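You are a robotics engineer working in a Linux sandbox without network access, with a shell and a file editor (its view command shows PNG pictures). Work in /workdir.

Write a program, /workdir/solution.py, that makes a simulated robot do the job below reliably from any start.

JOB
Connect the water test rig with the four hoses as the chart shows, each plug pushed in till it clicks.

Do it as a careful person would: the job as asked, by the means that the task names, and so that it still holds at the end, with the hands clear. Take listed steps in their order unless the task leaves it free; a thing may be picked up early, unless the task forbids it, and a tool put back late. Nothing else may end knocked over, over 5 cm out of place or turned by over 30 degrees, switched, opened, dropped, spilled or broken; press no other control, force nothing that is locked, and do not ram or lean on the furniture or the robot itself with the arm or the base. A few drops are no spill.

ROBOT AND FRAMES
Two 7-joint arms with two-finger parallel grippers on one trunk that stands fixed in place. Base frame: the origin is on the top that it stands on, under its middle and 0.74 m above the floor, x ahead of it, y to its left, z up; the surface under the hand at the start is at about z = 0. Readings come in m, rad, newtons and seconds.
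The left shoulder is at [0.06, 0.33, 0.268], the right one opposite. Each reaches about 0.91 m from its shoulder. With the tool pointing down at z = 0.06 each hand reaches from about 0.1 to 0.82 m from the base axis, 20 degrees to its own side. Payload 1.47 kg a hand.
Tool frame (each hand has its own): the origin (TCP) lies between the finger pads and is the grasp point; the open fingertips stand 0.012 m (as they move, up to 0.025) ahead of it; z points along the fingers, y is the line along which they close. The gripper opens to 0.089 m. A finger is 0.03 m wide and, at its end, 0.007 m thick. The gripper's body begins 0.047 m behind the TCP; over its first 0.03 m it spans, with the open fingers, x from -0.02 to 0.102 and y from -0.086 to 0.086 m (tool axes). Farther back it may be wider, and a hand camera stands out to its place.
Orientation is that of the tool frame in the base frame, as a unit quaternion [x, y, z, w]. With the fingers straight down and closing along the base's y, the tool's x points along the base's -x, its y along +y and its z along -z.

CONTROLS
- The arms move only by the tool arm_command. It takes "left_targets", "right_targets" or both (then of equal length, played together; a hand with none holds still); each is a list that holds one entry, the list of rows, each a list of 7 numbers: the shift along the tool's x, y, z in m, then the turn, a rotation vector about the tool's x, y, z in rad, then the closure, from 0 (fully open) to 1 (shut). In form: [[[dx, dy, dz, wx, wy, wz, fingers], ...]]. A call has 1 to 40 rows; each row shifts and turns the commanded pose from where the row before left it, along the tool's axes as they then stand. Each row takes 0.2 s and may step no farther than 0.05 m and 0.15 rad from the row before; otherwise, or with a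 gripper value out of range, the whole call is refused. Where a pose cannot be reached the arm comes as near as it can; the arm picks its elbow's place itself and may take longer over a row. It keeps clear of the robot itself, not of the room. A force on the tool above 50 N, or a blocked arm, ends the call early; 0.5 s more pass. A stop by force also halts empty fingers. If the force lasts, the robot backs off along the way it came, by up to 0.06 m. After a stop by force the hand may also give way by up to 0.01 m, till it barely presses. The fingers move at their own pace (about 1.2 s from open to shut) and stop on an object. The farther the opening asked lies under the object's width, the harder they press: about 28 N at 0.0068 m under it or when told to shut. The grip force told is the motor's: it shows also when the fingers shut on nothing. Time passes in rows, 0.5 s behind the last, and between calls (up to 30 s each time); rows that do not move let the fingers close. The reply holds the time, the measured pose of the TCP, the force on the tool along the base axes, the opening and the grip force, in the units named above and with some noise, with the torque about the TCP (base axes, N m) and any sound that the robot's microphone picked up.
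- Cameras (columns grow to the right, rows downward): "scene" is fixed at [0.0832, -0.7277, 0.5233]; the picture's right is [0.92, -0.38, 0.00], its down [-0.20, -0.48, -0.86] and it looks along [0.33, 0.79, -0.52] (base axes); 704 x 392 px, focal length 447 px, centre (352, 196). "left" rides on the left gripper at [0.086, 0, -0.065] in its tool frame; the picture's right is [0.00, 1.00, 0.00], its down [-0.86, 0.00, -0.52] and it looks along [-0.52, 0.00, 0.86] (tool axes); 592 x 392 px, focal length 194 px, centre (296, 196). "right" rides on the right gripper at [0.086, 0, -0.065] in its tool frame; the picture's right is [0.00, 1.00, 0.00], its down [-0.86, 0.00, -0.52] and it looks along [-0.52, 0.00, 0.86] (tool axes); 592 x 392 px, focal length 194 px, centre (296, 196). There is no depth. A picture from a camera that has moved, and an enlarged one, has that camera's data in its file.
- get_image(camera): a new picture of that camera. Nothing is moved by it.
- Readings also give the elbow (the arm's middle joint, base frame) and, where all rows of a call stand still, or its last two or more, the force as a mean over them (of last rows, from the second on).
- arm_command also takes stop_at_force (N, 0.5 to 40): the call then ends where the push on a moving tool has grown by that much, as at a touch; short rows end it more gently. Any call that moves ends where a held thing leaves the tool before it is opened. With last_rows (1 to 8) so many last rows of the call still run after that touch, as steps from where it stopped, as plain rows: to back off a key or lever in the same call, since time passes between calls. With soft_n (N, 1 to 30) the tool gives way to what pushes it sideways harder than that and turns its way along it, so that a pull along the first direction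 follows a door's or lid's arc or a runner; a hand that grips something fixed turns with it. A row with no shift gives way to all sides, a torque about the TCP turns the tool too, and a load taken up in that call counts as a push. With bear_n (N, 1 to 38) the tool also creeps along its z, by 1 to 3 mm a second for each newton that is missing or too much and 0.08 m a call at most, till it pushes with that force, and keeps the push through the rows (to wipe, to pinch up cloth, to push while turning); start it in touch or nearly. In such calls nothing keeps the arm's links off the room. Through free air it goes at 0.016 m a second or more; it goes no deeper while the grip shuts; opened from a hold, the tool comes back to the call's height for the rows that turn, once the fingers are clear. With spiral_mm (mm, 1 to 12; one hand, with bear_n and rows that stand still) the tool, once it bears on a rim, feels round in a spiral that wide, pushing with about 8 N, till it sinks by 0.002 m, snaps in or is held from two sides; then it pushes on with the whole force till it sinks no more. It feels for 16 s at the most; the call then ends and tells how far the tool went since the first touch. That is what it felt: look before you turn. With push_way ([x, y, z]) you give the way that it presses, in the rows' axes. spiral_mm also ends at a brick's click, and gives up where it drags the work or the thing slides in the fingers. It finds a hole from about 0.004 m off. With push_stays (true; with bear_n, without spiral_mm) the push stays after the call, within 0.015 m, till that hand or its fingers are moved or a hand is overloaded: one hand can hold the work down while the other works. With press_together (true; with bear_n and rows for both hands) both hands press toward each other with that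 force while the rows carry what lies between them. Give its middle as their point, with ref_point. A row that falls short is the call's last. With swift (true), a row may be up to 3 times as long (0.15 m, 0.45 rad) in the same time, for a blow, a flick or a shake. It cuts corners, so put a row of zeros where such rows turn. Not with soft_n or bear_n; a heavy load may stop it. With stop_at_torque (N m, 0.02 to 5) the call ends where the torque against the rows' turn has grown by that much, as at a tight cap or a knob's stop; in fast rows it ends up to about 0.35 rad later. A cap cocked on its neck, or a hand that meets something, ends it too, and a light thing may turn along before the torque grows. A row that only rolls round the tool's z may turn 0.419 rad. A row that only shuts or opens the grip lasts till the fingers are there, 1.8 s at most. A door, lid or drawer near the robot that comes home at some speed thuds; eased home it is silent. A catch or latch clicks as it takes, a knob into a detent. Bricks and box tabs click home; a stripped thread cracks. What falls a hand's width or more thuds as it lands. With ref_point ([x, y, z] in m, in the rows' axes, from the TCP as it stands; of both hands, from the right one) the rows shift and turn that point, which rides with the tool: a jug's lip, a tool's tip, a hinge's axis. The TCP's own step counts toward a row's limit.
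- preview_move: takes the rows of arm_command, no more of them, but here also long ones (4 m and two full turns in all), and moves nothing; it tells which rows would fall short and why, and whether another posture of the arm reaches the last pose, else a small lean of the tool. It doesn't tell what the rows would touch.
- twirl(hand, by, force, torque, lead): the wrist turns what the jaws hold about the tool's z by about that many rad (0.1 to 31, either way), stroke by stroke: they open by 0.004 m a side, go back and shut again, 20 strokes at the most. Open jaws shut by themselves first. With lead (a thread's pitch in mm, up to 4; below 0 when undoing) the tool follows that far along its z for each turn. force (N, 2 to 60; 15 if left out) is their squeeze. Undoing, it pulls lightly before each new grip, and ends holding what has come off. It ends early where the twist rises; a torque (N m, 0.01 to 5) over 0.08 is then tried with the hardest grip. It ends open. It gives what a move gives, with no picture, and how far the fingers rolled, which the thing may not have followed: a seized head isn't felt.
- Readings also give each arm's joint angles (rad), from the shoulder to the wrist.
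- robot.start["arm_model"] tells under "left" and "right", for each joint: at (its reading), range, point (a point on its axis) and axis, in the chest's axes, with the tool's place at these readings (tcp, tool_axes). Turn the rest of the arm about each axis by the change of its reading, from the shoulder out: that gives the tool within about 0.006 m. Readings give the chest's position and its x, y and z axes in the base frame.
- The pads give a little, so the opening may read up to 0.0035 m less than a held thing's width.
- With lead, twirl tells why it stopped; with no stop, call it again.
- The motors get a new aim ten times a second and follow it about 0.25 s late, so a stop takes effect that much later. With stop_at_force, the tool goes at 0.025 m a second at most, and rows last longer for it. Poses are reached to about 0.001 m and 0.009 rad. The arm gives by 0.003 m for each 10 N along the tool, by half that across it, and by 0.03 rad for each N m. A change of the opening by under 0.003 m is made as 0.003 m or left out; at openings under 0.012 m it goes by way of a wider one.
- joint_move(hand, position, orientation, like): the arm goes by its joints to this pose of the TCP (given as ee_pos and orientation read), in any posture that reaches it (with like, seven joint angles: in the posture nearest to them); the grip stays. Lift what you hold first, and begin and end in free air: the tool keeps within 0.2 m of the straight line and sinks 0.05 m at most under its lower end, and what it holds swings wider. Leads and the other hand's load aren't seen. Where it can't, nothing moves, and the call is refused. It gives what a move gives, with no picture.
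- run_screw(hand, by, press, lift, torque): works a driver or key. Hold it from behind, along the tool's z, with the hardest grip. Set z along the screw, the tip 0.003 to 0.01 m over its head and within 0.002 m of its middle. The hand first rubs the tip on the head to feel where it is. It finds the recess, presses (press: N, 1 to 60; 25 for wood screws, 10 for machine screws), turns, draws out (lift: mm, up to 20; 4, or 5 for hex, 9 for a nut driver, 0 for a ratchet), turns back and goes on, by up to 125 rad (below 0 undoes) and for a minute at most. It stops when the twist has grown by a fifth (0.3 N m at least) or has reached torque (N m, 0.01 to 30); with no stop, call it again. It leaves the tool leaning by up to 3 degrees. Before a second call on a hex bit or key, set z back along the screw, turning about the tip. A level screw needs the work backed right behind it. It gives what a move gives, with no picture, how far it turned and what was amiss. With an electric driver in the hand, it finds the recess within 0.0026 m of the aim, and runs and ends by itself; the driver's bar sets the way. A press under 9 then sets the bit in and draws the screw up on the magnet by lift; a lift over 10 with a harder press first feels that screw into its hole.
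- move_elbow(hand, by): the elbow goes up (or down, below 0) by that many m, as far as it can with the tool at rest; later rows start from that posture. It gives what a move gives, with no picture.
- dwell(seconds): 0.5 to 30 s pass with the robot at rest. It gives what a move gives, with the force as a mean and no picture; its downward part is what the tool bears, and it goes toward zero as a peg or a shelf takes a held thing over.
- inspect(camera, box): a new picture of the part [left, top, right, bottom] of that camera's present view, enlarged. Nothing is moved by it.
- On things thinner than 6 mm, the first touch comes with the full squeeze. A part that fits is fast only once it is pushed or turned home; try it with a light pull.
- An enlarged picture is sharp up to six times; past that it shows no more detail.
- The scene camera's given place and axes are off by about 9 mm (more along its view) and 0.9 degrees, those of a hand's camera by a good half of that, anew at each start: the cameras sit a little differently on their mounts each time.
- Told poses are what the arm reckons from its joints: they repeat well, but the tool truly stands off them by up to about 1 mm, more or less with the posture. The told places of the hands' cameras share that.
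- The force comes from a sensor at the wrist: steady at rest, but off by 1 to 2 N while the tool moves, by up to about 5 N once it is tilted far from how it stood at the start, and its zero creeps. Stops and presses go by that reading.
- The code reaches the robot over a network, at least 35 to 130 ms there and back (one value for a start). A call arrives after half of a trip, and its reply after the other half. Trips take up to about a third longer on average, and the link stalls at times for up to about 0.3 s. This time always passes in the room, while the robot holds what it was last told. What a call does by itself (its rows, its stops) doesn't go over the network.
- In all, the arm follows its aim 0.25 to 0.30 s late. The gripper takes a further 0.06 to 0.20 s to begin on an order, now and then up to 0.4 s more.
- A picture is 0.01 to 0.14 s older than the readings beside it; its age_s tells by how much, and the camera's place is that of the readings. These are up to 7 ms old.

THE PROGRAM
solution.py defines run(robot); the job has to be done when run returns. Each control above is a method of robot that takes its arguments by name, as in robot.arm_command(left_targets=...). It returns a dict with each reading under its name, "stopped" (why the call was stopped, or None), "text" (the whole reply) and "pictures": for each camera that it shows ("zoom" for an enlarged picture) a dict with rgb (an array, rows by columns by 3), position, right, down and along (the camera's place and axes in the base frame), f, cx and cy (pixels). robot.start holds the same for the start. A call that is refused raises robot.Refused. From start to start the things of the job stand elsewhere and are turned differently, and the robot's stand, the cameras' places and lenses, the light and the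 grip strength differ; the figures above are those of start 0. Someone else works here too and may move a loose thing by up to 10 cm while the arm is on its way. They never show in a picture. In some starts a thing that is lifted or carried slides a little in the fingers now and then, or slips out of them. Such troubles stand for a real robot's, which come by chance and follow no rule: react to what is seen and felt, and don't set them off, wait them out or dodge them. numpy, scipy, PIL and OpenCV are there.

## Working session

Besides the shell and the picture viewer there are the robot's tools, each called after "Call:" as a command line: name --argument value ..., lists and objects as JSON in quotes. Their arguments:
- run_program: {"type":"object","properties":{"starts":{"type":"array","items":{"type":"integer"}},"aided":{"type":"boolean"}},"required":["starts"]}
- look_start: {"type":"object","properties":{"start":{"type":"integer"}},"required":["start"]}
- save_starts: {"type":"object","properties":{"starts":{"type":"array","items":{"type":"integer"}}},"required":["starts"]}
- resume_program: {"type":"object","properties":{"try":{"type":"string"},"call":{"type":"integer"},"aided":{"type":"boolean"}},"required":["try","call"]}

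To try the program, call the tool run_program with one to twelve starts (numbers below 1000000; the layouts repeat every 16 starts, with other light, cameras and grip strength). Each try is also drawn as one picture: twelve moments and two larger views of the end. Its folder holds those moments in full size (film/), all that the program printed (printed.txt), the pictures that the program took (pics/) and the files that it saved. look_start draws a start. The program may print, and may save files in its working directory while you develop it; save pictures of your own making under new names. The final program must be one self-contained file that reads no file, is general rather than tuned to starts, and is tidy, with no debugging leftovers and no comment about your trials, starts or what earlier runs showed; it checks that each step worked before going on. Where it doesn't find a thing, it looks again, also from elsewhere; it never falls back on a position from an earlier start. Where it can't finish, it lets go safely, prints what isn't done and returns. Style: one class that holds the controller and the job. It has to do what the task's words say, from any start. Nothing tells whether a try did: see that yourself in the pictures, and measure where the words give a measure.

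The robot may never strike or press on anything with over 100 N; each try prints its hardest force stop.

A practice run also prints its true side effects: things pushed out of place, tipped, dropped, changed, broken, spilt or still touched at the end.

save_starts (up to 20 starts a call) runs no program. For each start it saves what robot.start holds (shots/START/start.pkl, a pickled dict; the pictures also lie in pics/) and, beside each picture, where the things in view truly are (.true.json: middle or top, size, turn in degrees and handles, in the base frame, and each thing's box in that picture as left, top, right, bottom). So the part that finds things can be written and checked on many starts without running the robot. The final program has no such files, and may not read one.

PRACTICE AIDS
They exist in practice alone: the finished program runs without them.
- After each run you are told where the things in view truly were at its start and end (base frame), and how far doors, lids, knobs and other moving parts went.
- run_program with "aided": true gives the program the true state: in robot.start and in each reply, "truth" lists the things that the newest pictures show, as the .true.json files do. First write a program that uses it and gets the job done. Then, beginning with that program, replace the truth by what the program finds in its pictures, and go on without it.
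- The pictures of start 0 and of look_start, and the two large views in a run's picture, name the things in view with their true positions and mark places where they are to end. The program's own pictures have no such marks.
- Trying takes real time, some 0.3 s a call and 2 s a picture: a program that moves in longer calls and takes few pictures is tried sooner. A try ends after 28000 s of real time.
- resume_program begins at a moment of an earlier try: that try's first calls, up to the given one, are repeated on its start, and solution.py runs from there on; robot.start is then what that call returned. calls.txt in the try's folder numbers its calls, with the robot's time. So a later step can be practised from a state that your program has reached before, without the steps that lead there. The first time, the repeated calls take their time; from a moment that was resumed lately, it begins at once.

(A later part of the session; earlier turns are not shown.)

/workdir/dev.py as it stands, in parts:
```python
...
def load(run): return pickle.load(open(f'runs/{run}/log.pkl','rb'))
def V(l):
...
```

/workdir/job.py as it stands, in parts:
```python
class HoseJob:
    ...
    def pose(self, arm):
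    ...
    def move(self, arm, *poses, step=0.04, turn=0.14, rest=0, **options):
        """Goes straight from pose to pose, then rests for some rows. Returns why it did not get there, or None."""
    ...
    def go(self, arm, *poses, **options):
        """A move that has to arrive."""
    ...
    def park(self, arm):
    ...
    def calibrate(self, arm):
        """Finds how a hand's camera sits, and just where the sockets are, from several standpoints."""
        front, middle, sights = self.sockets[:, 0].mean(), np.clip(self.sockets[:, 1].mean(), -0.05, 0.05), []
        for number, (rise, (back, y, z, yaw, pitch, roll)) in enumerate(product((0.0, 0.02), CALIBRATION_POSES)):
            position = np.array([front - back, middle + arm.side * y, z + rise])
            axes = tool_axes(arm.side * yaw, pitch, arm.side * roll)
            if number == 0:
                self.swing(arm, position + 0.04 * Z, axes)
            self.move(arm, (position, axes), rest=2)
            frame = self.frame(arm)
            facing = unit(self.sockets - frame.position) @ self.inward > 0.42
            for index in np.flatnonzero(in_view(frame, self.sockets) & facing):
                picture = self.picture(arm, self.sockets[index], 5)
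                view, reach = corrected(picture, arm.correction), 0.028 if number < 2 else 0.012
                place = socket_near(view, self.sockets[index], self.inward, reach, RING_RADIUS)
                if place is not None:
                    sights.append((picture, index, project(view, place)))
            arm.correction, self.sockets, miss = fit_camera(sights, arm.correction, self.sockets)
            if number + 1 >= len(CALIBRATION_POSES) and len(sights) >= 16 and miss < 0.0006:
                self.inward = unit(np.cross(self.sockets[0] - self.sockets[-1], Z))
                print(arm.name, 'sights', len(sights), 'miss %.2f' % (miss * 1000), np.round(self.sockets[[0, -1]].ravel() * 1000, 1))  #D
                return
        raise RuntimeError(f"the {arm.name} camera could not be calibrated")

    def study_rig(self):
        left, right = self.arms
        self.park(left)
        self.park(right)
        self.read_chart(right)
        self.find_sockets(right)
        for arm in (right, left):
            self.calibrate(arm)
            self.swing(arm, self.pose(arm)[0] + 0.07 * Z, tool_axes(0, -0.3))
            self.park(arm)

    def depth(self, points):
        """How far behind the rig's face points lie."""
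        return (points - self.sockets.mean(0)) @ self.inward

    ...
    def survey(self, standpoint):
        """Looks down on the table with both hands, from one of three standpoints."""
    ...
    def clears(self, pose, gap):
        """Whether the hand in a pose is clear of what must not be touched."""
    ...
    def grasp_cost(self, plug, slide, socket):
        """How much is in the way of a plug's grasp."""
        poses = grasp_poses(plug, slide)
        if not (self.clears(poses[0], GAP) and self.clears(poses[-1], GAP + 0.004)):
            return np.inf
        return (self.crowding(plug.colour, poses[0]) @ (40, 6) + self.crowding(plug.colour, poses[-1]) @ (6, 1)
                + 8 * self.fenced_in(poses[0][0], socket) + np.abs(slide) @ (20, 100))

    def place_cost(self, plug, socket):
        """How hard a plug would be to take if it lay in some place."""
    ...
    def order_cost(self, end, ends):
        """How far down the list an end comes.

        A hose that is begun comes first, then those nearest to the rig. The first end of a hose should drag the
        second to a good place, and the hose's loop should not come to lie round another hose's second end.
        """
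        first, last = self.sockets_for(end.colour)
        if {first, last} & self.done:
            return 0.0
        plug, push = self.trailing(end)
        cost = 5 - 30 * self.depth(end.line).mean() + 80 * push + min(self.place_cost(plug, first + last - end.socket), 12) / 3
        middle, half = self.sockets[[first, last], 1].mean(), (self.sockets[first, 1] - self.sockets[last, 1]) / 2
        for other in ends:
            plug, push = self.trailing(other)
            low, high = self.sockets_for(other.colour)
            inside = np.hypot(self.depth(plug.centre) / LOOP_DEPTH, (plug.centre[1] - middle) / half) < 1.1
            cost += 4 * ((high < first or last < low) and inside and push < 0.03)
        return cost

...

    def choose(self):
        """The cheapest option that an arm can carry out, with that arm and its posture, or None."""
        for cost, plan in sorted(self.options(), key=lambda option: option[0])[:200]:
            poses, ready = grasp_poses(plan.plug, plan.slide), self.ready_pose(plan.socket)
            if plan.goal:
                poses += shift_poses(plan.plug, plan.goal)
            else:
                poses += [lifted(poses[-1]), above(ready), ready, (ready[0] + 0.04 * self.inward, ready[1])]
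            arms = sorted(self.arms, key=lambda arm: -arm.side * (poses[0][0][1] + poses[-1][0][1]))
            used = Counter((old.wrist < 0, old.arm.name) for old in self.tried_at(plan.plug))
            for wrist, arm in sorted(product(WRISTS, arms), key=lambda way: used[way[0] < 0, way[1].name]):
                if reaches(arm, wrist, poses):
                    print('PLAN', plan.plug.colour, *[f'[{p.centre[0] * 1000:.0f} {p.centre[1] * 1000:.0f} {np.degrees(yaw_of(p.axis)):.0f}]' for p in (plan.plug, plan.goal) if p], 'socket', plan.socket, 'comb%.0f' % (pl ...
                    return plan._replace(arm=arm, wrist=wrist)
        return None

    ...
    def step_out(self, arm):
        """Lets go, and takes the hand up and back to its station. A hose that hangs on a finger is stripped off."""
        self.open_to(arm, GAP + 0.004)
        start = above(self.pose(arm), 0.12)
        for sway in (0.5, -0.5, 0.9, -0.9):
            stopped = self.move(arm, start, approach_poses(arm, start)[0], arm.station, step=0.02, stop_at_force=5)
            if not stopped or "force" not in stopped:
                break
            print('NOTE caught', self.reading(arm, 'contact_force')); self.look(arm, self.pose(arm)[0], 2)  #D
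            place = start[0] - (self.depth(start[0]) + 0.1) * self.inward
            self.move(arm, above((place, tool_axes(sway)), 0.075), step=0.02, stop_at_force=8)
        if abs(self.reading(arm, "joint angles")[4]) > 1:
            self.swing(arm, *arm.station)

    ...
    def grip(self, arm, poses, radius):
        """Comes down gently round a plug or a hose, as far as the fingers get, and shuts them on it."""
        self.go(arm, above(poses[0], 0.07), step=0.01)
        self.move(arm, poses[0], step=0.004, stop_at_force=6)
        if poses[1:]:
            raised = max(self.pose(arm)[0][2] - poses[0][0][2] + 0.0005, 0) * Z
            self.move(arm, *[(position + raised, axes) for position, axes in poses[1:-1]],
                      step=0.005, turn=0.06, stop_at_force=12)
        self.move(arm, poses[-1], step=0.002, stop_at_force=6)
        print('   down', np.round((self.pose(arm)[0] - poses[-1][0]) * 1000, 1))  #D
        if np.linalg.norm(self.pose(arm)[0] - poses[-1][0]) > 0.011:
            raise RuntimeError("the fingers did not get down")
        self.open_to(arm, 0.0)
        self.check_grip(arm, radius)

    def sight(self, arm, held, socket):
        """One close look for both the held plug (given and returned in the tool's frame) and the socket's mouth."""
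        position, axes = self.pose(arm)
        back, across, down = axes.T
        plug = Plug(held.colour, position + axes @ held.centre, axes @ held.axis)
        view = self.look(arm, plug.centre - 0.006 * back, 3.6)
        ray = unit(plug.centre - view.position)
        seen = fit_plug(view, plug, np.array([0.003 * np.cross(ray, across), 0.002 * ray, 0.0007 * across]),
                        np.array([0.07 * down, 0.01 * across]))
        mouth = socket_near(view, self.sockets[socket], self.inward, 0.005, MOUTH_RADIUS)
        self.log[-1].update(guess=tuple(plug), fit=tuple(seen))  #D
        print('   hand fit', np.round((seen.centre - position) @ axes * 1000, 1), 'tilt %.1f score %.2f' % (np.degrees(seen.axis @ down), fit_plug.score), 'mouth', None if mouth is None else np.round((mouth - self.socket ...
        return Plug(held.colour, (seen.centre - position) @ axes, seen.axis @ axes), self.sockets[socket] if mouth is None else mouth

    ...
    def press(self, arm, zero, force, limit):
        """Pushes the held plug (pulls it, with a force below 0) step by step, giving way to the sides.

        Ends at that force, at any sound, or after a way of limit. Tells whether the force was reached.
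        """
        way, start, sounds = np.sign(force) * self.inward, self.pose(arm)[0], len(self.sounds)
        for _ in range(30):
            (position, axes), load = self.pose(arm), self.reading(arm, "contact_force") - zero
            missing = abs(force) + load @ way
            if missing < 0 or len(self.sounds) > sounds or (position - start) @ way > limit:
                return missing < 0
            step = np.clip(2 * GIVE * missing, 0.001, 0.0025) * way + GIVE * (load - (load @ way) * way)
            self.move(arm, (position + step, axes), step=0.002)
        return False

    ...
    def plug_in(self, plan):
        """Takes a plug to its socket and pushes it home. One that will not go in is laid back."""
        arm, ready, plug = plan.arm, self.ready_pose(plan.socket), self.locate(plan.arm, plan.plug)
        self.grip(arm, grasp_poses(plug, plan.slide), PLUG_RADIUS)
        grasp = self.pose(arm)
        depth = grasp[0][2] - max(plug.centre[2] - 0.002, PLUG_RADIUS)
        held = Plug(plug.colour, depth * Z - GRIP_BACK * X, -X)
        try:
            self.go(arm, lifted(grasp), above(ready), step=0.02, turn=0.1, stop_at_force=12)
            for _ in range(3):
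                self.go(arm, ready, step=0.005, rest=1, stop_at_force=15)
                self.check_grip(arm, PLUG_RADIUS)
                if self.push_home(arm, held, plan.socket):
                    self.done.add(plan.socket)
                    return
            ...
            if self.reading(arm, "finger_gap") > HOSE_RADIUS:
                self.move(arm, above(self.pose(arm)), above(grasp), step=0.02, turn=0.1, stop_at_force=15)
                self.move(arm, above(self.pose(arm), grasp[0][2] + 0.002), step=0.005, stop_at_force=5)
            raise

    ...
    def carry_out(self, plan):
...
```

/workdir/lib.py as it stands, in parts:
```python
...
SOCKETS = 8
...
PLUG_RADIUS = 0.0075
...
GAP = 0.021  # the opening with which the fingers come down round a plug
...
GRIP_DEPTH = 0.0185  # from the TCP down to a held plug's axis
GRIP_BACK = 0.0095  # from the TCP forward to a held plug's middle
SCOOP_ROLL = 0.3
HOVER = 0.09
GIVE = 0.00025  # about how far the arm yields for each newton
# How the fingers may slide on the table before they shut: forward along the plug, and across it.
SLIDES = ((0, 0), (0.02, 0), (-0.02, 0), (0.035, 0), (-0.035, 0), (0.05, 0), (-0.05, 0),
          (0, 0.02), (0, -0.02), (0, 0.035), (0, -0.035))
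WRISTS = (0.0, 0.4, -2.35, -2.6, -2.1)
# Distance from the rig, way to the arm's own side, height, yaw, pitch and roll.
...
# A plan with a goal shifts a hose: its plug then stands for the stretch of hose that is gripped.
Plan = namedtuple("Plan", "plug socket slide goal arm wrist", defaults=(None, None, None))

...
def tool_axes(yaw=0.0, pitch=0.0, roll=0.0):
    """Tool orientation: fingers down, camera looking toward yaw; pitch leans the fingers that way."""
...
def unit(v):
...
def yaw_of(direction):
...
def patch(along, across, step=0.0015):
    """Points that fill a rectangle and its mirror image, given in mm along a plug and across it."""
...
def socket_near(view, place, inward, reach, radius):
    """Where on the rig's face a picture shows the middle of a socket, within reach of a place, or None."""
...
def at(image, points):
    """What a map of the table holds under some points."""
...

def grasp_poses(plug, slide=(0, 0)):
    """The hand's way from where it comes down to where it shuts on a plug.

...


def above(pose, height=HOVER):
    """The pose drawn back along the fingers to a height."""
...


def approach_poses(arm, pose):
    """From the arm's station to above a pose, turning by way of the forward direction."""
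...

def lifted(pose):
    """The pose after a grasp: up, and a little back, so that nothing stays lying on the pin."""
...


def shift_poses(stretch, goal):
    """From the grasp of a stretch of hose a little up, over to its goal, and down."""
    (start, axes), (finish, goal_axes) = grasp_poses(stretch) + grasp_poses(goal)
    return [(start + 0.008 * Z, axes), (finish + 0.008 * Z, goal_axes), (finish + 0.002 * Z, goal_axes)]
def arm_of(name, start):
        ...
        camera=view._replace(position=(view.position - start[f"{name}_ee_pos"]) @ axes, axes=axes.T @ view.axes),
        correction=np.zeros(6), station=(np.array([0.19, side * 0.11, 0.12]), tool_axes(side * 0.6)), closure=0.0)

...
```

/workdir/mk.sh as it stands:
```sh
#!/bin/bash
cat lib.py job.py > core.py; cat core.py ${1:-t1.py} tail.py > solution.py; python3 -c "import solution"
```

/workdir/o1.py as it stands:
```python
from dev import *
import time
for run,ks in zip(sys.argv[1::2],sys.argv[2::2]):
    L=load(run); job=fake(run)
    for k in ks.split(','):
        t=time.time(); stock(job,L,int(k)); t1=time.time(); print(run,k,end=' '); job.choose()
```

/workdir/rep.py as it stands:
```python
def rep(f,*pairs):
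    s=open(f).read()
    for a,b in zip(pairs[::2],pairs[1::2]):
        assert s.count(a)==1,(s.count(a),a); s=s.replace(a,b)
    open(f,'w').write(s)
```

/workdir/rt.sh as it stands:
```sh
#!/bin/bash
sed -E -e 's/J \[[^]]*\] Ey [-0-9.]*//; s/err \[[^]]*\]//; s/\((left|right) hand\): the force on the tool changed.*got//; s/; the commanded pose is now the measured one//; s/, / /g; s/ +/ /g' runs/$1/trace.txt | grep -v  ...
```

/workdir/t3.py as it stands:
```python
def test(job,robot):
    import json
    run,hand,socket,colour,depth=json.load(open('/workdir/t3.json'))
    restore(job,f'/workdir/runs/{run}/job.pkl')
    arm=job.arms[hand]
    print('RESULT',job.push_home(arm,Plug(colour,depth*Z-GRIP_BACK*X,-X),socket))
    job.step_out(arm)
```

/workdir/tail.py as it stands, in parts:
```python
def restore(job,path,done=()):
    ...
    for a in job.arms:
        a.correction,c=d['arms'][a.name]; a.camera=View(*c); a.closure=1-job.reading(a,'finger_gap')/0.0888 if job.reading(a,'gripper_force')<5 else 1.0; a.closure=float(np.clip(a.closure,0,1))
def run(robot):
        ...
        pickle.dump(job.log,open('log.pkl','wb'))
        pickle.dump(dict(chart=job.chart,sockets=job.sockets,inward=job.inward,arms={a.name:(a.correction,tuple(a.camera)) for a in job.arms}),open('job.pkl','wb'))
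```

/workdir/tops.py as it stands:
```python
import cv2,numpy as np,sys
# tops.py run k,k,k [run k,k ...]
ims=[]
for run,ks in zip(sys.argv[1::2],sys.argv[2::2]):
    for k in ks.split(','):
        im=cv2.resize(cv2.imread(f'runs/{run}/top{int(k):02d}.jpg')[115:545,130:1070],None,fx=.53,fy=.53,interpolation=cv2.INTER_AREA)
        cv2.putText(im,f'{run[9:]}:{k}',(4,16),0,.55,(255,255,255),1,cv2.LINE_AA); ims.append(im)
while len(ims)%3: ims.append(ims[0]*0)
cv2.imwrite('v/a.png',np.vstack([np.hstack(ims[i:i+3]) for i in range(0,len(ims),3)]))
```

```bash
cd /workdir && ./rt.sh 022_start32; echo '["020_start35",0,0,"blue",0.0235]' > t3.json
```

```text
 hand fit [-13.4 0.2 19.4] tilt -3.5 score 0.72 mouth [ 0.2 -0.8] 
 2 84.9 r move 2 [10] [0.327 -0.1882 0.0565] F [0.2 0.2 -0.3] gap 0.0148 
 3 86.0 r move 3 [10] [0.3363 -0.1873 0.0566] F [0.4 0.2 -0.4] gap 0.0148 
 4 87.0 r move 2 [] [0.3381 -0.1881 0.0561] F [0.3 -0.1 -0.5] gap 0.0148 
 5 88.0 r move 2 [] [0.3406 -0.1876 0.0562] F [0.1 0.0 -0.5] gap 0.0148 
 6 89.0 r move 2 [] [0.3427 -0.1876 0.0562] F [-2.5 -0.7 1.5] gap 0.0148 
 7 89.9 r move 2 [] [0.3443 -0.1877 0.0563] F [-4.3 -0.2 2.1] gap 0.0148 
 8 90.7 r move 1 [] [0.3445 -0.1878 0.0565] F [-4.0 0.5 0.3] gap 0.0148 
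 9 91.5 r move 1 [] [0.345 -0.188 0.0565] F [-5.4 1.8 0.1] gap 0.0148 
 10 92.2 r move 1 [] [0.3453 -0.1878 0.0564] F [-6.3 -0.3 0.9] gap 0.0148 
 11 93.0 r move 1 [] [0.3472 -0.1879 0.0567] F [-3.8 0.1 -2.1] gap 0.0148 
 12 93.8 r move 1 [] [0.3477 -0.1878 0.0563] F [-7.4 -0.4 1.5] gap 0.0148 
 first 8.4
 13 94.8 r move 2 [] [0.3481 -0.188 0.0564] F [-9.2 1.0 0.4] gap 0.0148 
 14 95.7 r move 2 [] [0.3494 -0.1879 0.0568] F [-13.8 0.7 2.6] gap 0.0148 
 15 96.7 r move 2 [] [0.3536 -0.1879 0.0567] F [-8.2 -1.1 -0.4] gap 0.0148 ['heard: snap']
 pushed [14.3 -0.1 0.5] True
 16 97.7 r move 2 [] [0.3537 -0.188 0.0567] F [-3.1 2.1 -5.3] gap 0.0148 
 17 98.7 r move 2 [] [0.3535 -0.1878 0.0565] F [-0.8 -2.5 -3.5] gap 0.0148 
 18 99.6 r move 2 [] [0.3534 -0.1879 0.0564] F [4.8 -0.2 -6.8] gap 0.0148 
RESULT True
 19 101.0 r move 1 [] [0.3536 -0.1878 0.0564] F [-0.3 -0.5 -0.6] gap 0.0256 
 20 111.6 r move 14 [5] [0.1877 -0.1104 0.1203] F [0.3 0.0 0.0] gap 0.0256 
```

```bash
cd /workdir && grep -h sights runs/020*/trace.txt runs/016*/trace.txt; for r in 32 33 34 35; do grep -h -e PLAN -e 'hand fit' runs/020_start$r/trace.txt | sed -E 's/PLAN.*socket ([0-9]).* ([LR]f?) cost.*/S\1\2/; s/.*mouth//' | tr -d '\n' | tr -s ' '; echo; done
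```

```text
right sights 27 miss 0.07 [ 374.1  270.5   37.6  374.8 -257.7   37.4]
left sights 27 miss 0.05 [ 375.6  271.4   38.2  374.8 -258.1   38.2]
right sights 26 miss 0.06 [ 376.4  269.9   37.1  375.  -258.3   37.5]
left sights 26 miss 0.07 [ 376.   272.    37.7  374.1 -258.2   37.6]
right sights 28 miss 0.05 [ 375.2  272.    38.3  376.5 -258.1   37.9]
left sights 27 miss 0.06 [ 376.2  272.3   38.3  377.8 -260.5   38.1]
right sights 27 miss 0.09 [ 374.2  223.2   37.5  376.2 -307.1   38.3]
left sights 26 miss 0.06 [ 375.   221.3   37.6  375.  -306.1   37.3]
right sights 27 miss 0.08 [ 374.7  271.4   37.   375.4 -258.1   37.7]
left sights 27 miss 0.07 [ 375.6  271.7   38.4  375.6 -257.4   38.6]
right sights 27 miss 0.06 [ 375.2  222.    37.2  375.8 -308.    37.5]
left sights 27 miss 0.13 [ 374.8  222.    37.3  374.4 -306.2   37.5]
right sights 27 miss 0.09 [ 377.2  270.4   38.1  375.1 -258.5   37.9]
left sights 27 miss 0.09 [ 375.6  272.7   37.9  376.8 -258.9   38.5]
right sights 26 miss 0.10 [ 327.3  274.4   38.3  326.1 -258.1   38.2]
left sights 27 miss 0.07 [ 326.3  272.    38.3  325.4 -258.8   38.2]
S6R [ 0.3 -0.7] [ 0.1 -0.5] S2L [ 0.2 -0.1] S7Rf [ 0.3 -0.1] S5L [-0.1 0.1] S0L [ 0.6 -0. ] S3RS3RS3R [ 0.3 -1.1] S1L [0.2 0.2] S4R [ 0.3 -1.5] 
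S6RfS7R [-0.5 -0.1] S5L [-0.1 0.6] S0L [-0.3 -0.3] [-0.2 -0.4] S3R [-0.3 -0.3] S1LfS1Lf [-0.5 -0.1] S4R [-0.5 0. ] 
S0L [0.1 0.7] S3R [ 0.8 -0.9] S6R [ 2.3 -1. ] S2L [-0.1 0.3] S7Rf [ 2.9 -1.3] S5L [ 1.3 -0.3] S1L [-0.4 0.4] S4RS4Rf [ 1. -1.] [ 1. -1.2] 
S6Rf [-0.3 1.1] S2L [ 0.2 -0. ] S7Rf [-0.7 1.2] S5L [-0.6 0.1] S0L [ 0.7 -0.6] [ 0.8 -0.4] [ 0.7 -0.4] S0Lf [ 0.8 -0.1] S3RS3RS3R [0.9 0.9] S4RS4Rf [0.4 0.7] S1Lf [ 0.5 -0.1] 
```

```bash
cd /workdir && python3 - <<'EOF'
from rep import rep
rep('lib.py','GIVE = 0.00025  # about how far the arm yields for each newton','GIVE = np.array([0.0005, 0.0001, 0.0003])  # about how far the arm yields for each newton',
 'correction=np.zeros(6), station','correction=np.zeros(6), sockets=None, station')
rep('job.py','np.clip(2 * GIVE * missing, 0.001, 0.0025)','np.clip(GIVE[0] * missing, 0.0015, 0.0025)',
"                self.inward = unit(np.cross(self.sockets[0] - self.sockets[-1], Z))\n","                arm.sockets = self.sockets\n",
"""            self.park(arm)

    def depth""","""            self.park(arm)
        self.sockets = left.sockets + np.linspace(0, 1, SOCKETS)[:, None] * (right.sockets - left.sockets)
        self.inward = unit(np.cross(self.sockets[0] - self.sockets[-1], Z))

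    def depth""",
"mouth = socket_near(view, self.sockets[socket],","mouth = socket_near(view, arm.sockets[socket],",
"np.round((mouth - self.sockets[socket])","np.round((mouth - arm.sockets[socket])",
"self.sockets[socket] if mouth is None","arm.sockets[socket] if mouth is None")
rep('tail.py',"a.correction,c=d['arms'][a.name];","a.correction,c,*s=d['arms'][a.name]; a.sockets=s[0] if s else job.sockets;","tuple(a.camera))","tuple(a.camera),a.sockets)")
EOF
./mk.sh t3.py; grep -n "arms" dev.py o1.py
```

```text
(no output)
```

Call:
resume_program --try "020_start35" --call 226 --aided true

```text
start 35: the program ran to its end; ended at 403 s after 21 calls; force stops 0; side effects: none; picture: runs/023_start35/film.png
truly, at the start (base frame, m): blue hose middle [0.255, -0.098, 0.004]; blue hose plug middle [0.268, 0.126, 0.008], turned -180.0 degrees; blue hose plug middle [0.242, -0.322, 0.008], turned 2.0 degrees; green hose middle [0.263, 0.065, 0.006]; green hose plug middle [0.286, 0.287, 0.007], turned 171.0 degrees; green hose plug middle [0.278, -0.158, 0.008], turned -149.0 degrees; yellow hose middle [0.336, -0.025, 0.004]; yellow hose plug middle [0.348, 0.199, 0.008], turned 179.0 degrees; yellow hose plug middle [0.323, -0.249, 0.008], turned 1.0 degrees; red hose middle [0.194, -0.009, 0.004]; red hose plug middle [0.214, -0.232, 0.008], turned 7.0 degrees; hose chart middle [0.603, -0.075, 0.133], turned -94.0 degrees; display module middle [0.307, -0.447, 0.015], turned -90.0 degrees; panel key rack middle [0.271, -0.465, 0.004], turned -90.0 degrees; buzzer middle [0.307, -0.51, 0.014], turned -90.0 degrees; circuit board middle [0.391, -0.56, 0.034], turned -90.0 degrees
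truly, at the end (base frame, m): blue hose middle [0.262, 0.062, 0.013]; blue hose plug middle [0.365, 0.222, 0.038], turned -99.0 degrees; blue hose plug middle [0.241, -0.157, 0.008], turned 176.0 degrees; green hose middle [0.244, 0.067, 0.006]; green hose plug middle [0.256, 0.291, 0.008], turned 16.0 degrees; green hose plug middle [0.264, -0.155, 0.008], turned 13.0 degrees; yellow hose middle [0.273, -0.093, 0.023]; yellow hose plug middle [0.365, 0.052, 0.038], turned 93.0 degrees; yellow hose plug middle [0.365, -0.238, 0.038], turned -103.0 degrees; red hose middle [0.252, -0.232, 0.019]; red hose plug middle [0.365, -0.158, 0.037], turned 101.0 degrees; red hose plug middle [0.365, -0.308, 0.038], turned 118.0 degrees; blue button middle [0.243, -0.42, 0.019], turned -90.0 degrees; display module middle [0.307, -0.447, 0.015], turned -90.0 degrees; red button middle [0.243, -0.465, 0.019], turned -90.0 degrees; panel key rack middle [0.271, -0.465, 0.004], turned -90.0 degrees
```

```bash
cd /workdir && ./rt.sh 023_start35
```

```text
 hand fit [-11.3 -0.1 25. ] tilt -1.3 score 0.74 mouth [ 0.8 -0.3] [(array([-10.8 -0.2 22.9]) 91)]
 2 372.3 l move 3 [10] [0.3289 0.2218 0.0621] F [0.2 -0.2 -0.1] gap 0.0148 
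 3 373.5 l move 3 [10] [0.3375 0.2224 0.0611] F [0.1 -0.5 -0.2] gap 0.0148 
 4 374.5 l move 2 [] [0.34 0.2226 0.0616] F [-0.2 -0.4 -0.1] gap 0.0148 
 5 375.6 l move 2 [] [0.3421 0.2224 0.0611] F [0.2 -0.2 -0.2] gap 0.0148 
 6 376.6 l move 2 [] [0.3442 0.222 0.0607] F [-1.8 -1.2 0.4] gap 0.0148 
 7 377.6 l move 2 [] [0.3454 0.2223 0.0609] F [-3.9 -0.9 0.2] gap 0.0148 
 8 378.4 l move 1 [] [0.3463 0.2222 0.0608] F [-5.8 -1.5 0.5] gap 0.0148 
 9 379.3 l move 1 [] [0.3467 0.2223 0.0608] F [-7.0 -1.7 1.2] gap 0.0148 
 first 5.6
 10 380.3 l move 2 [] [0.3492 0.2221 0.0612] F [-8.5 -1.0 2.3] gap 0.0148 
 11 381.4 l move 2 [] [0.3498 0.2224 0.0614] F [-10.8 -2.2 1.5] gap 0.0148 
 12 382.4 l move 2 [] [0.3506 0.2222 0.0614] F [-14.6 -2.2 3.3] gap 0.0148 
 13 383.4 l move 2 [] [0.3511 0.2222 0.0615] F [-16.4 -1.7 2.3] gap 0.0148 
 14 384.4 l move 2 [] [0.3552 0.2221 0.0617] F [-12.6 -1.8 -1.7] gap 0.0148 ['heard: snap']
 pushed [14.1 -0.1 0. ] True
 15 385.5 l move 2 [] [0.3551 0.2221 0.0617] F [-7.5 -1.9 -4.6] gap 0.0148 
 16 386.5 l move 2 [] [0.3549 0.2221 0.0615] F [-4.7 -0.9 -1.9] gap 0.0148 
 17 387.5 l move 2 [] [0.3548 0.2221 0.0614] F [-0.7 0.6 -5.6] gap 0.0148 
 18 388.6 l move 2 [] [0.3545 0.222 0.0611] F [0.6 2.6 -2.8] gap 0.0148 
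 19 389.4 l move 1 [] [0.3544 0.2219 0.061] F [3.6 3.6 -4.2] gap 0.0148 
RESULT True
 20 391.5 l move 1 [] [0.3547 0.2217 0.0612] F [0.1 -0.1 0.0] gap 0.0247 
 21 402.5 l move 15 [5] [0.1866 0.1111 0.1205] F [0.1 0.0 0.0] gap 0.0247 
```

```bash
cd /workdir && python3 - <<'EOF'
from rep import rep
s=open('lib.py').read()
a=s.index('def grasp_poses('); b=s.index('def above(')
new='''def grasp_poses(plug, grasp=(0, 0)):
    """Where the hand comes down, and where it shuts on a plug. In between, the fingers push other hoses off it."""
    slide, roll = grasp
    axes, place = tool_axes(yaw_of(plug.axis), 0.0, roll), plug.centre - GRIP_BACK * plug.axis
    place[2] = max(place[2] - 0.005, PLUG_RADIUS)
    place -= (GRIP_DEPTH + (GAP / 2 + 0.005) * abs(np.tan(roll))) * axes[:, 2]
    return [(place + slide * axes[:, 0], axes), (place, axes)]


'''
open('lib.py','w').write(s[:a]+new+s[b:])
rep('lib.py','SCOOP_ROLL = 0.3\n','',
'''# How the fingers may slide on the table before they shut: forward along the plug, and across it.
SLIDES = ((0, 0), (0.02, 0), (-0.02, 0), (0.035, 0), (-0.035, 0), (0.05, 0), (-0.05, 0),
          (0, 0.02), (0, -0.02), (0, 0.035), (0, -0.035))
''','''# The ways to take a plug: how far the fingers slide along it before they shut, and how far the hand leans aside.
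GRASPS = tuple(product((0, 0.02, -0.02, 0.035, -0.035, 0.05, -0.05), (0, 0.07, -0.07, 0.22, -0.22)))
''',
'(start, axes), (finish, goal_axes) = grasp_poses(stretch) + grasp_poses(goal)','(start, axes), (finish, goal_axes) = grasp_poses(stretch)[1], grasp_poses(goal)[1]')
s=open('job.py').read()
s=s.replace('SLIDES','GRASPS').replace('np.abs(slide) @ (20, 100)','np.abs(slide) @ (20, 5)').replace("'scoop%.0f' % (plan.slide[1] * 1000) if plan.slide[1] else ''","'', 'lean%.2f' % plan.slide[1] if plan.slide[1] else ''")
s=s.replace('''        if poses[1:]:
            raised = max(self.pose(arm)[0][2] - poses[0][0][2] + 0.0005, 0) * Z
            self.move(arm, *[(position + raised, axes) for position, axes in poses[1:-1]],
                      step=0.005, turn=0.06, stop_at_force=12)
''','''        if np.any(poses[0][0] != poses[1][0]):
            self.move(arm, above(poses[1], self.pose(arm)[0][2] + 0.0005), step=0.005, stop_at_force=12)
''')
s=s.replace('grasp = self.pose(arm)','taken = self.pose(arm)').replace('grasp[0][2]','taken[0][2]').replace('lifted(grasp)','lifted(taken)').replace('above(grasp)','above(taken)')
s=s.replace('slide','grasp')
s=s.replace("for s in GRASPS], 1)","for s in GRASPS], 1).reshape(7, 5).min(1)")
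open('job.py','w').write(s)
rep('job.py','cost = 5 - 30 * self.depth(end.line).mean() + 80 * push + min(self.place_cost(plug, first + last - end.socket), 12) / 3',
'''cost = np.interp(-self.depth(end.line).mean(), (0, 0.08, 0.4), (2, 7.4, 17))
        cost += 80 * push + min(self.place_cost(plug, first + last - end.socket), 12) / 3''')
EOF
./mk.sh; cat o1.py; python3 tops.py 020_start34 6,7,8 020_start35 7,8,9; python3 ex.py 020_start34 7 5 16;  python3 ex.py 020_start35 7 5 16
```

```text
from dev import *
import time
for run,ks in zip(sys.argv[1::2],sys.argv[2::2]):
    L=load(run); job=fake(run)
    for k in ks.split(','):
        t=time.time(); stock(job,L,int(k)); t1=time.time(); print(run,k,end=' '); job.choose()
table fit [-.4 1.4 2.2] yaw .2 tilt -3.6 score .77 share 1.00
301 519.5 r move 3 [] err [-.7 . -.1] [.1916 -.1033 .0699] F [.0 .4 .3] gap .0208
302 522.5 r move 11 [6] err [1.4 .5 4.9] [.1937 -.1028 .0309] F [.0 -.6 2.9] gap .0208 ["stopped in row 11 "]
303 525.3 r move 11 [12] err [ .3 1. -.1] [.1982 -.152 .0313] F [1.7 3.0 2.6] gap .0212
304 526.5 r move 3 [6] err [.4 .5 5.2] [.1983 -.1525 .0312] F [1.3 2.5 2.3] gap .0212 ["stopped in row 3 "]
down [.4 .5 5.2]
305 528.0 r move 1 [] err [-.8 -.7 .3] [.1975 -.1532 .0315] F [1.5 1.1 1.4] gap .008
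green hose: the fingers do not hold what they should; looking again
306 529.2 r move 1 [] err [-.5 -.3 -.8] [.197 -.1535 .0307] F [-1.4 -.1 .9] gap .0256
307 535.6 r move 13 [5] err [.8 . .6] [.1908 -.11 .1206] F [-.2 .3 .1] gap .0256
308 537.5 l swing [.3274 .1894 .3598] F [1.1 .5 -.3] gap .0884
table fit [1.2 .1 1.6] yaw -.6 tilt -3.1 score .84 share 1.00
319 575.3 r move 3 [] err [-.5 -.2 -.8] [.2184 -.1344 .0692] F [.2 -.1 .2] gap .0213
320 578.2 r move 11 [6] err [-.2 .5 1.2] [.2187 -.1337 .0272] F [-.1 .6 1.9] gap .0213
321 580.9 r move 10 [12] err [ .1 -.5 -1.3] [.2082 -.0859 .0264] F [-.2 -1.2 .5] gap .0213
322 581.7 r move 1 [6] err [-. -.6 .5] [.2081 -.086 .0265] F [.0 -.7 .4] gap .0213
down [-. -.6 .5]
323 583.1 r move 1 [] err [ .2 -.1 . ] [.2083 -.0861 .0265] F [.0 -.4 .1] gap .0057
blue hose: the fingers do not hold what they should; looking again
324 584.5 r move 1 [] err [-.1 . . ] [.2082 -.0861 .0265] F [-.5 -.4 -.2] gap .0247
325 590.6 r move 11 [5] err [-1. .5 .2] [.189 -.1095 .1202] F [.0 .3 -.1] gap .0247
326 592.6 l swing [.3255 .1901 .3596] F [.4 .1 -.2] gap .0889
```

View /workdir/v/a.png

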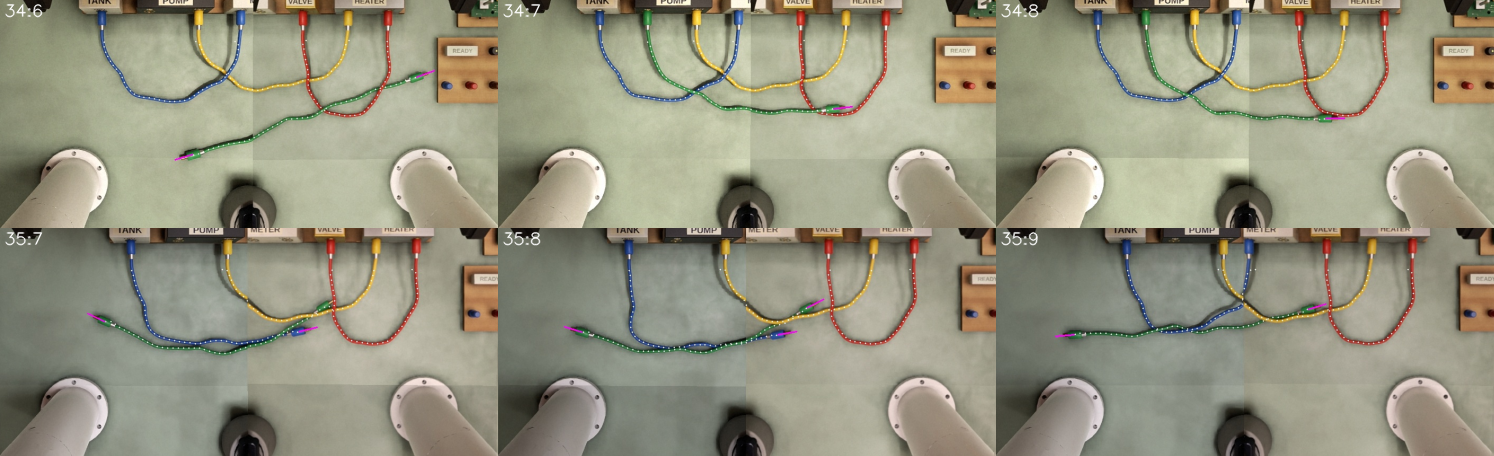

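```bash
cd /workdir && python3 ex.py 020_start34 8 6 60 | grep -v -e '\[10\]' -e '\[24\]' -e '\[32\]' | sed -E 's/err \[[^]]*\]//' | cut -c1-120; cat dev.py; python3 - <<'EOF'
from dev import *
L=load('020_start34')
ls=[l for l in L if l['survey']==9 and l['tag']!='survey']
print([l['tag'] for l in ls])
ims=[cv2.resize(V(l).rgb,(370,245)) for l in ls][:8]
while len(ims)<8: ims.append(ims[0]*0)
cv2.imwrite('v/a.png',np.vstack([np.hstack(ims[:4]),np.hstack(ims[4:])])[...,::-1])
EOF
```

```text
table fit [.5 1.9 3.9] yaw .8 tilt 2.4 score .84 share 1.00
323 557.9 r move 2 []  [.1802 -.1208 .0698] F [.1 .1 .2] gap .0208
324 560.7 r move 11 [6]  [.1805 -.1221 .026] F [.0 .2 .5] gap .0208
325 562.1 r move 4 [12]  [.1807 -.1409 .026] F [.2 .1 .0] gap .0208
326 562.9 r move 1 [6]  [.1807 -.141 .026] F [.1 .1 .0] gap .0208
down [-.2 .3 . ]
327 564.3 r move 1 []  [.1815 -.1409 .0261] F [.2 .1 .1] gap .0144
328 574.3 r move 20 [12]  [.3234 -.0349 .0891] F [-.9 -3.4 -.5] gap .0144
329 576.6 r move 8 [15]  [.3231 -.0323 .0573] F [-.6 -2.4 .5] gap .0144
hand fit [-12.2 .2 19.8] tilt -.1 score .56 mouth [ 1. -1.]
first -1.1
NOTE spiral [ 4.9 -.6 -2.3]
NOTE hard
pushed [ 8.3 -.7 -2.6] False
337 597.8 r move 11 [30]  [.331 -.0334 .0547] F [-.4 -1.3 .0] gap .0144
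338 599.0 r move 3 [15]  [.3228 -.0326 .0566] F [-.4 -1.3 .3] gap .0144
hand fit [-12.1 .2 18.1] tilt -7.0 score .60 mouth [ 1. -1.2]
first 5.8
pushed [11.4 -.3 .6] True
344 611.3 r move 8 [4]  [.3549 -.032 .0552] F [-.2 -.3 .2] gap .0144 ["stopped in row 5 "]
345 612.5 r move 1 []  [.3542 -.0327 .0555] F [-1.4 -2.0 1.1] gap .0252
346 614.9 r move 14 [5]  [.3556 -.0337 .0869] F [-2.1 -3.5 -1.4] gap .0252 ["stopped in row 3 "]
NOTE caught [-2.1 -3.5 -1.4]
348 618.8 r move 4 [8]  [.2795 -.0341 .0746] F [.4 -5.2 -.6] gap .0256
349 622.3 r move 15 [5]  [.3312 -.0325 .1037] F [-2.7 -3.1 -2.5] gap .0252 ["stopped in row 4 "]
NOTE caught [-2.7 -3.1 -2.5]
351 625.5 r move 5 [8]  [.2787 -.0309 .0764] F [-.1 .8 .6] gap .0252
352 629.6 r move 15 [5]  [.3447 -.0329 .1107] F [-2.6 -.9 -2.7] gap .0252 ["stopped in row 5 "]
NOTE caught [-2.6 -.9 -2.7]
354 633.4 r move 7 [8]  [.2783 -.0332 .0761] F [-.1 .1 .0] gap .0252
355 637.2 r move 17 [5]  [.3395 -.0327 .1082] F [-3.5 .4 -2.8] gap .0248 ["stopped in row 7 "]
NOTE caught [-3.5 .4 -2.8]
357 640.7 r move 8 [8]  [.2779 -.0334 .0763] F [.1 1.5 .7] gap .0252
358 644.9 r swing [.1893 -.1103 .1193] F [.2 -.1 .4] gap .0252
359 646.8 l swing [.3271 .19 .3604] F [.6 .0 .0] gap .0884
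363 649.1 r swing [.3273 -.1898 .3597] F [.3 -.1 .1] gap .0252
364 650.8 r move 1 []  [.3272 -.19 .3598] F [.4 -.1 .1] gap .0888
All eight plugs are in as the chart shows.

import pickle, numpy as np, cv2, os, sys, io, contextlib
from core import *
np.set_printoptions(precision=4,suppress=True,linewidth=170)
def load(run): return pickle.load(open(f'runs/{run}/log.pkl','rb'))
def V(l):
    v=View(*l['view']); return corrected(v._replace(rgb=cv2.imdecode(v.rgb,1)),l['corr'])
def show(ims,n=3,name='v/a.png'):
    ims=list(ims)
    H=max(m.shape[0] for m in ims); W=max(m.shape[1] for m in ims)
    ims=[np.pad(m,((0,H-m.shape[0]),(0,W-m.shape[1]),(0,0))) for m in ims]
    n=min(n,len(ims))
    while len(ims)%n: ims.append(ims[0]*0)
    cv2.imwrite(name,np.vstack([np.hstack(ims[i:i+n]) for i in range(0,len(ims),n)])[...,::-1])
def draw(view,plug,img=None,gain=True):
    img=(255*(view.rgb/255.)**(0.55 if gain else 1)).astype(np.uint8).copy() if img is None else img
    ac=unit(np.cross(plug.axis,view.position-plug.centre)); F=np.stack([plug.axis,np.cross(ac,plug.axis),ac])
    for p in project(view,plug.centre+plug_outline()@F).reshape(-1,2): cv2.circle(img,tuple(int(v) for v in np.round(p*16)),12,(255,0,255),-1,cv2.LINE_AA,4)
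    return img
def fake(run):
    job=HoseJob(SimpleNamespace(start=pickle.load(open('shots/0/start.pkl','rb'))))
    d=pickle.load(open(f'runs/{run}/job.pkl','rb')); job.chart,job.sockets,job.inward=d['chart'],d['sockets'],d['inward']
    return job
def stock(job,L,k):
    S=[l for l in L if l['tag']=='survey' and l['survey']==k]
    job.done=set(S[0]['done']); job.surveys=0; job.take_stock([[V(l) for l in S if l['hand']==h] for h in ('left','right')])
def crop(top,s=.6): return cv2.resize(top[::-1,::-1][100:500,100:1100],None,fx=s,fy=s,interpolation=cv2.INTER_AREA)
['locate', 'sight', 'sight', 'step_out', 'step_out', 'step_out', 'step_out']
```

View /workdir/v/a.png

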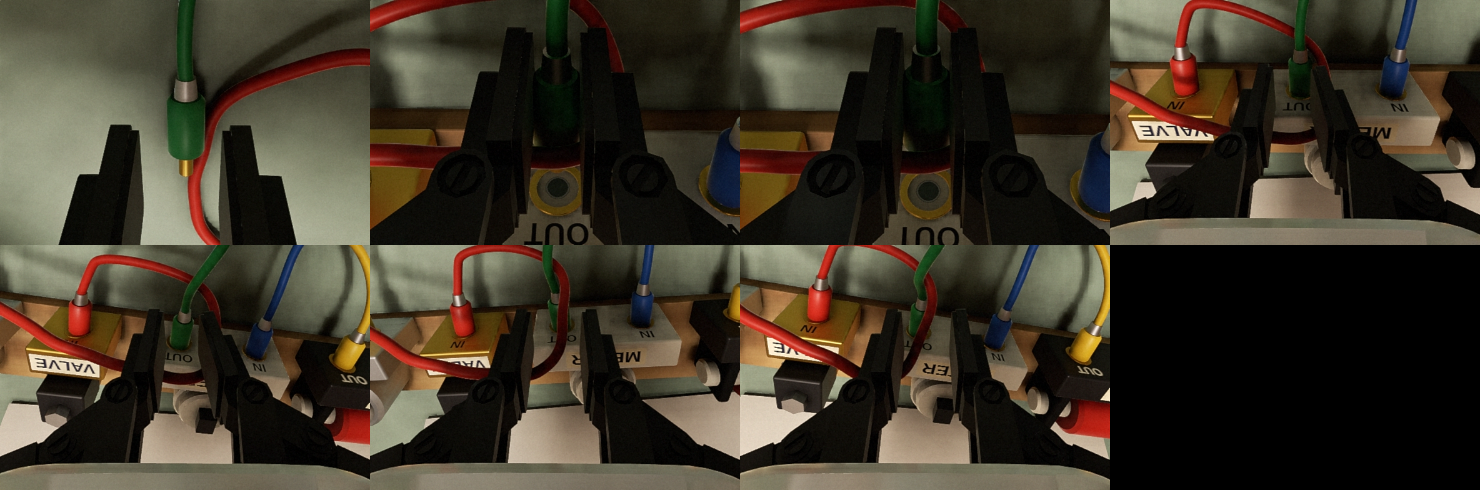

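```bash
cd /workdir && python3 - <<'EOF'
from rep import rep
s=open('lib.py').read()
a=s.index('def lifted('); b=s.index('def shift_poses(')
open('lib.py','w').write((s[:a]+s[b:]).replace('"plug socket slide goal','"plug socket grasp goal'))
rep('job.py','poses += [lifted(poses[-1]), above(ready), ready, (ready[0] + 0.04 * self.inward, ready[1])]',
'''poses += self.lift_poses(plan.plug.colour, poses[-1])
                poses += [above(ready), ready, (ready[0] + 0.04 * self.inward, ready[1])]''',
'self.go(arm, lifted(taken), above(ready),','self.go(arm, *self.lift_poses(plug.colour, taken), above(ready),',
'''    def choose(self):''','''    def lift_poses(self, colour, pose):
        """The way up from a grasp. A pin on which another hose may lie is first drawn out from under that."""
        position, axes = pose
        drawn = position + 0.04 * axes[:, 0] + 0.006 * Z, axes
        near = at(self.others[colour], position + patch((-40, 10), (0, 14)) @ axes.T).mean() > 0.01
        return [drawn, above(drawn)] if near and self.clears(drawn, GAP) else [above(pose)]

    def choose(self):''',
'''        start = above(self.pose(arm), 0.12)
        for sway in (0.5, -0.5, 0.9, -0.9):
            stopped = self.move(arm, start, approach_poses(arm, start)[0], arm.station, step=0.02, stop_at_force=5)
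''','''        for force, back, sway in ((5, 0.1, 0.5), (6, 0.16, -0.5), (8, 0.06, -0.9), (10, 0.13, 0.9), (12, 0.2, 0.0)):
            start = above(self.pose(arm), 0.125)
            stopped = self.move(arm, start, approach_poses(arm, start)[0], arm.station, step=0.02, stop_at_force=force)
''','(self.depth(start[0]) + 0.1)','(self.depth(start[0]) + back)')
EOF
cat > t4.py <<'EOF'
def test(job,robot):
    import json
    run,done,n=json.load(open('/workdir/t4.json'))
    restore(job,f'/workdir/runs/{run}/job.pkl',done)
    if n<0: job.step_out(job.arms[-n-1])
    for k in range(n):
        job.survey(0); plan=job.choose()
        if plan: job.carry_out(plan)
    job.survey(0)
EOF
./mk.sh t4.py; echo '["020_start34",[0,1,2,3,4,5,6,7],-2]' > t4.json; cat t2.py; head -3 runs/019_start23/calls.txt | cut -c1-200; ./rt.sh 019_start23 | head
```

```text
def test(job,robot):
    restore(job,'/workdir/runs/016_start23/job.pkl',(7,0,3,1,4,6,5))
    job.step_out(job.arms[0])
    job.look(job.arms[0],job.pose(job.arms[0])[0],2)
1 2.1 s joint_move
2 3.6 s joint_move
3 6.2 s arm_command
 1 521.3 l move 1 [] [0.2322 0.0829 0.0299] F [0.9 1.7 0.2] gap 0.0248 
 2 525.6 l move 11 [5] [0.2326 0.0834 0.1119] F [3.4 1.0 -2.2] gap 0.0244 ["stopped in row 5 "]
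NOTE caught [ 3.4 1. -2.2]
 4 528.7 l move 6 [8] [0.2745 0.0826 0.0742] F [-0.3 0.1 0.0] gap 0.0248 
 5 534.2 l move 12 [5] [0.1903 0.11 0.1197] F [-0.3 0.2 -1.1] gap 0.0248 
```

Call:
resume_program --try "020_start34" --call 344

```text
start 34: the program ran to its end; ended at 637 s after 16 calls; force stops 0; side effects: none; picture: runs/024_start34/film.png
truly, at the start (base frame, m): blue hose middle [0.295, -0.076, 0.004]; blue hose plug middle [0.264, 0.146, 0.008], turned -168.0 degrees; blue hose plug middle [0.326, -0.299, 0.008], turned 16.0 degrees; green hose middle [0.193, -0.054, 0.006]; green hose plug middle [0.133, 0.162, 0.007], turned -165.0 degrees; green hose plug middle [0.252, -0.271, 0.007], turned -165.0 degrees; yellow hose middle [0.341, 0.08, 0.004]; yellow hose plug middle [0.343, 0.304, 0.008], turned 177.0 degrees; yellow hose plug middle [0.352, -0.145, 0.008], turned 18.0 degrees; red hose middle [0.202, 0.001, 0.004]; red hose plug middle [0.217, 0.224, 0.008], turned 2.0 degrees; red hose plug middle [0.162, -0.219, 0.008], turned 1.0 degrees; hose chart middle [0.61, 0.01, 0.133], turned -86.0 degrees; blue button middle [0.243, -0.37, 0.019], turned -90.0 degrees; display module middle [0.307, -0.397, 0.015], turned -90.0 degrees; red button middle [0.243, -0.415, 0.019], turned -90.0 degrees
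truly, at the end (base frame, m): blue hose middle [0.262, 0.149, 0.021]; blue hose plug middle [0.365, 0.272, 0.038], turned 124.0 degrees; blue hose plug middle [0.365, 0.028, 0.038], turned -93.0 degrees; green hose middle [0.258, 0.073, 0.029]; green hose plug middle [0.365, 0.188, 0.038], turned 89.0 degrees; green hose plug middle [0.365, -0.032, 0.038], turned -92.0 degrees; yellow hose middle [0.273, -0.044, 0.019]; yellow hose plug middle [0.365, 0.102, 0.038], turned 96.0 degrees; yellow hose plug middle [0.365, -0.188, 0.038], turned -156.0 degrees; red hose middle [0.295, -0.12, 0.048]; red hose plug middle [0.365, -0.107, 0.038], turned 92.0 degrees; red hose plug middle [0.365, -0.257, 0.038], turned 81.0 degrees; blue button middle [0.243, -0.37, 0.019], turned -90.0 degrees; display module middle [0.307, -0.397, 0.015], turned -90.0 degrees; red button middle [0.243, -0.415, 0.019], turned -90.0 degrees; panel key rack middle [0.271, -0.415, 0.004], turned -90.0 degrees
```

```bash
cd /workdir && ./rt.sh 024_start34; echo '["020_start34",[0,1,2,3,5,6,7],1]' > t4.json
```

```text
 1 612.5 r move 1 [] [0.3542 -0.0325 0.0555] F [-1.5 -2.0 0.9] gap 0.0252 
 2 614.9 r move 14 [5] [0.3561 -0.0338 0.0876] F [-2.2 -3.4 -1.4] gap 0.0252 ["stopped in row 3 "]
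NOTE caught [-2.2 -3.4 -1.4]
 4 618.8 r move 4 [8] [0.2793 -0.0334 0.0743] F [0.5 -4.9 -0.5] gap 0.0256 
 5 626.4 r move 11 [6] [0.1902 -0.1085 0.1208] F [0.0 0.0 0.5] gap 0.0252 
 6 629.9 r swing [0.1903 -0.1103 0.1198] F [0.2 -0.2 0.1] gap 0.0252 
 7 631.8 l swing [0.3274 0.1902 0.36] F [0.8 0.3 -0.2] gap 0.0884 
 8 632.6 l move 1 [] [0.3274 0.1903 0.3599] F [0.8 0.3 -0.2] gap 0.0884 
 12 634.9 r swing [0.3275 -0.1901 0.3596] F [0.2 0.1 -0.2] gap 0.0252 
 13 636.5 r move 1 [] [0.3274 -0.19 0.3595] F [0.1 0.0 -0.2] gap 0.0888 
```

Call:
resume_program --try "020_start34" --call 307

```text
start 34: the program ran to its end; ended at 610 s after 51 calls; force stops 0; side effects: none; picture: runs/025_start34/film.png
truly, at the start (base frame, m): blue hose middle [0.295, -0.076, 0.004]; blue hose plug middle [0.264, 0.146, 0.008], turned -168.0 degrees; blue hose plug middle [0.326, -0.299, 0.008], turned 16.0 degrees; green hose middle [0.193, -0.054, 0.006]; green hose plug middle [0.133, 0.162, 0.007], turned -165.0 degrees; green hose plug middle [0.252, -0.271, 0.007], turned -165.0 degrees; yellow hose middle [0.341, 0.08, 0.004]; yellow hose plug middle [0.343, 0.304, 0.008], turned 177.0 degrees; yellow hose plug middle [0.352, -0.145, 0.008], turned 18.0 degrees; red hose middle [0.202, 0.001, 0.004]; red hose plug middle [0.217, 0.224, 0.008], turned 2.0 degrees; red hose plug middle [0.162, -0.219, 0.008], turned 1.0 degrees; hose chart middle [0.61, 0.01, 0.133], turned -86.0 degrees; blue button middle [0.243, -0.37, 0.019], turned -90.0 degrees; display module middle [0.307, -0.397, 0.015], turned -90.0 degrees; red button middle [0.243, -0.415, 0.019], turned -90.0 degrees
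truly, at the end (base frame, m): blue hose middle [0.262, 0.149, 0.02]; blue hose plug middle [0.365, 0.272, 0.038], turned 123.0 degrees; blue hose plug middle [0.365, 0.028, 0.038], turned -93.0 degrees; green hose middle [0.258, 0.077, 0.027]; green hose plug middle [0.365, 0.188, 0.038], turned 90.0 degrees; green hose plug middle [0.365, -0.032, 0.038], turned -86.0 degrees; yellow hose middle [0.273, -0.044, 0.019]; yellow hose plug middle [0.365, 0.102, 0.038], turned 96.0 degrees; yellow hose plug middle [0.365, -0.188, 0.038], turned -156.0 degrees; red hose middle [0.252, -0.182, 0.019]; red hose plug middle [0.365, -0.108, 0.038], turned 96.0 degrees; red hose plug middle [0.365, -0.258, 0.038], turned 122.0 degrees; blue button middle [0.243, -0.37, 0.019], turned -90.0 degrees; display module middle [0.307, -0.397, 0.015], turned -90.0 degrees; red button middle [0.243, -0.415, 0.019], turned -90.0 degrees; panel key rack middle [0.271, -0.415, 0.004], turned -90.0 degrees
```

```bash
cd /workdir && python3 tr.py 025_start34; ./rt.sh 025_start34 | grep '\[12\]'
```

```text
== 025_start34
0 green [181 -152 -89] S4 comb20 R c0.7 @10 h[-13.6 0.2 19.2]t-6.6 f6.6 p12.8
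 18 558.8 r move 4 [12] [0.181 -0.1412 0.0265] F [0.2 0.4 0.4] gap 0.0208 
 21 571.9 r move 22 [12] [0.3227 -0.0327 0.0901] F [0.0 -0.1 0.1] gap 0.0144 
```

```bash
cd /workdir && ./mk.sh
```

```text
(no output)
```

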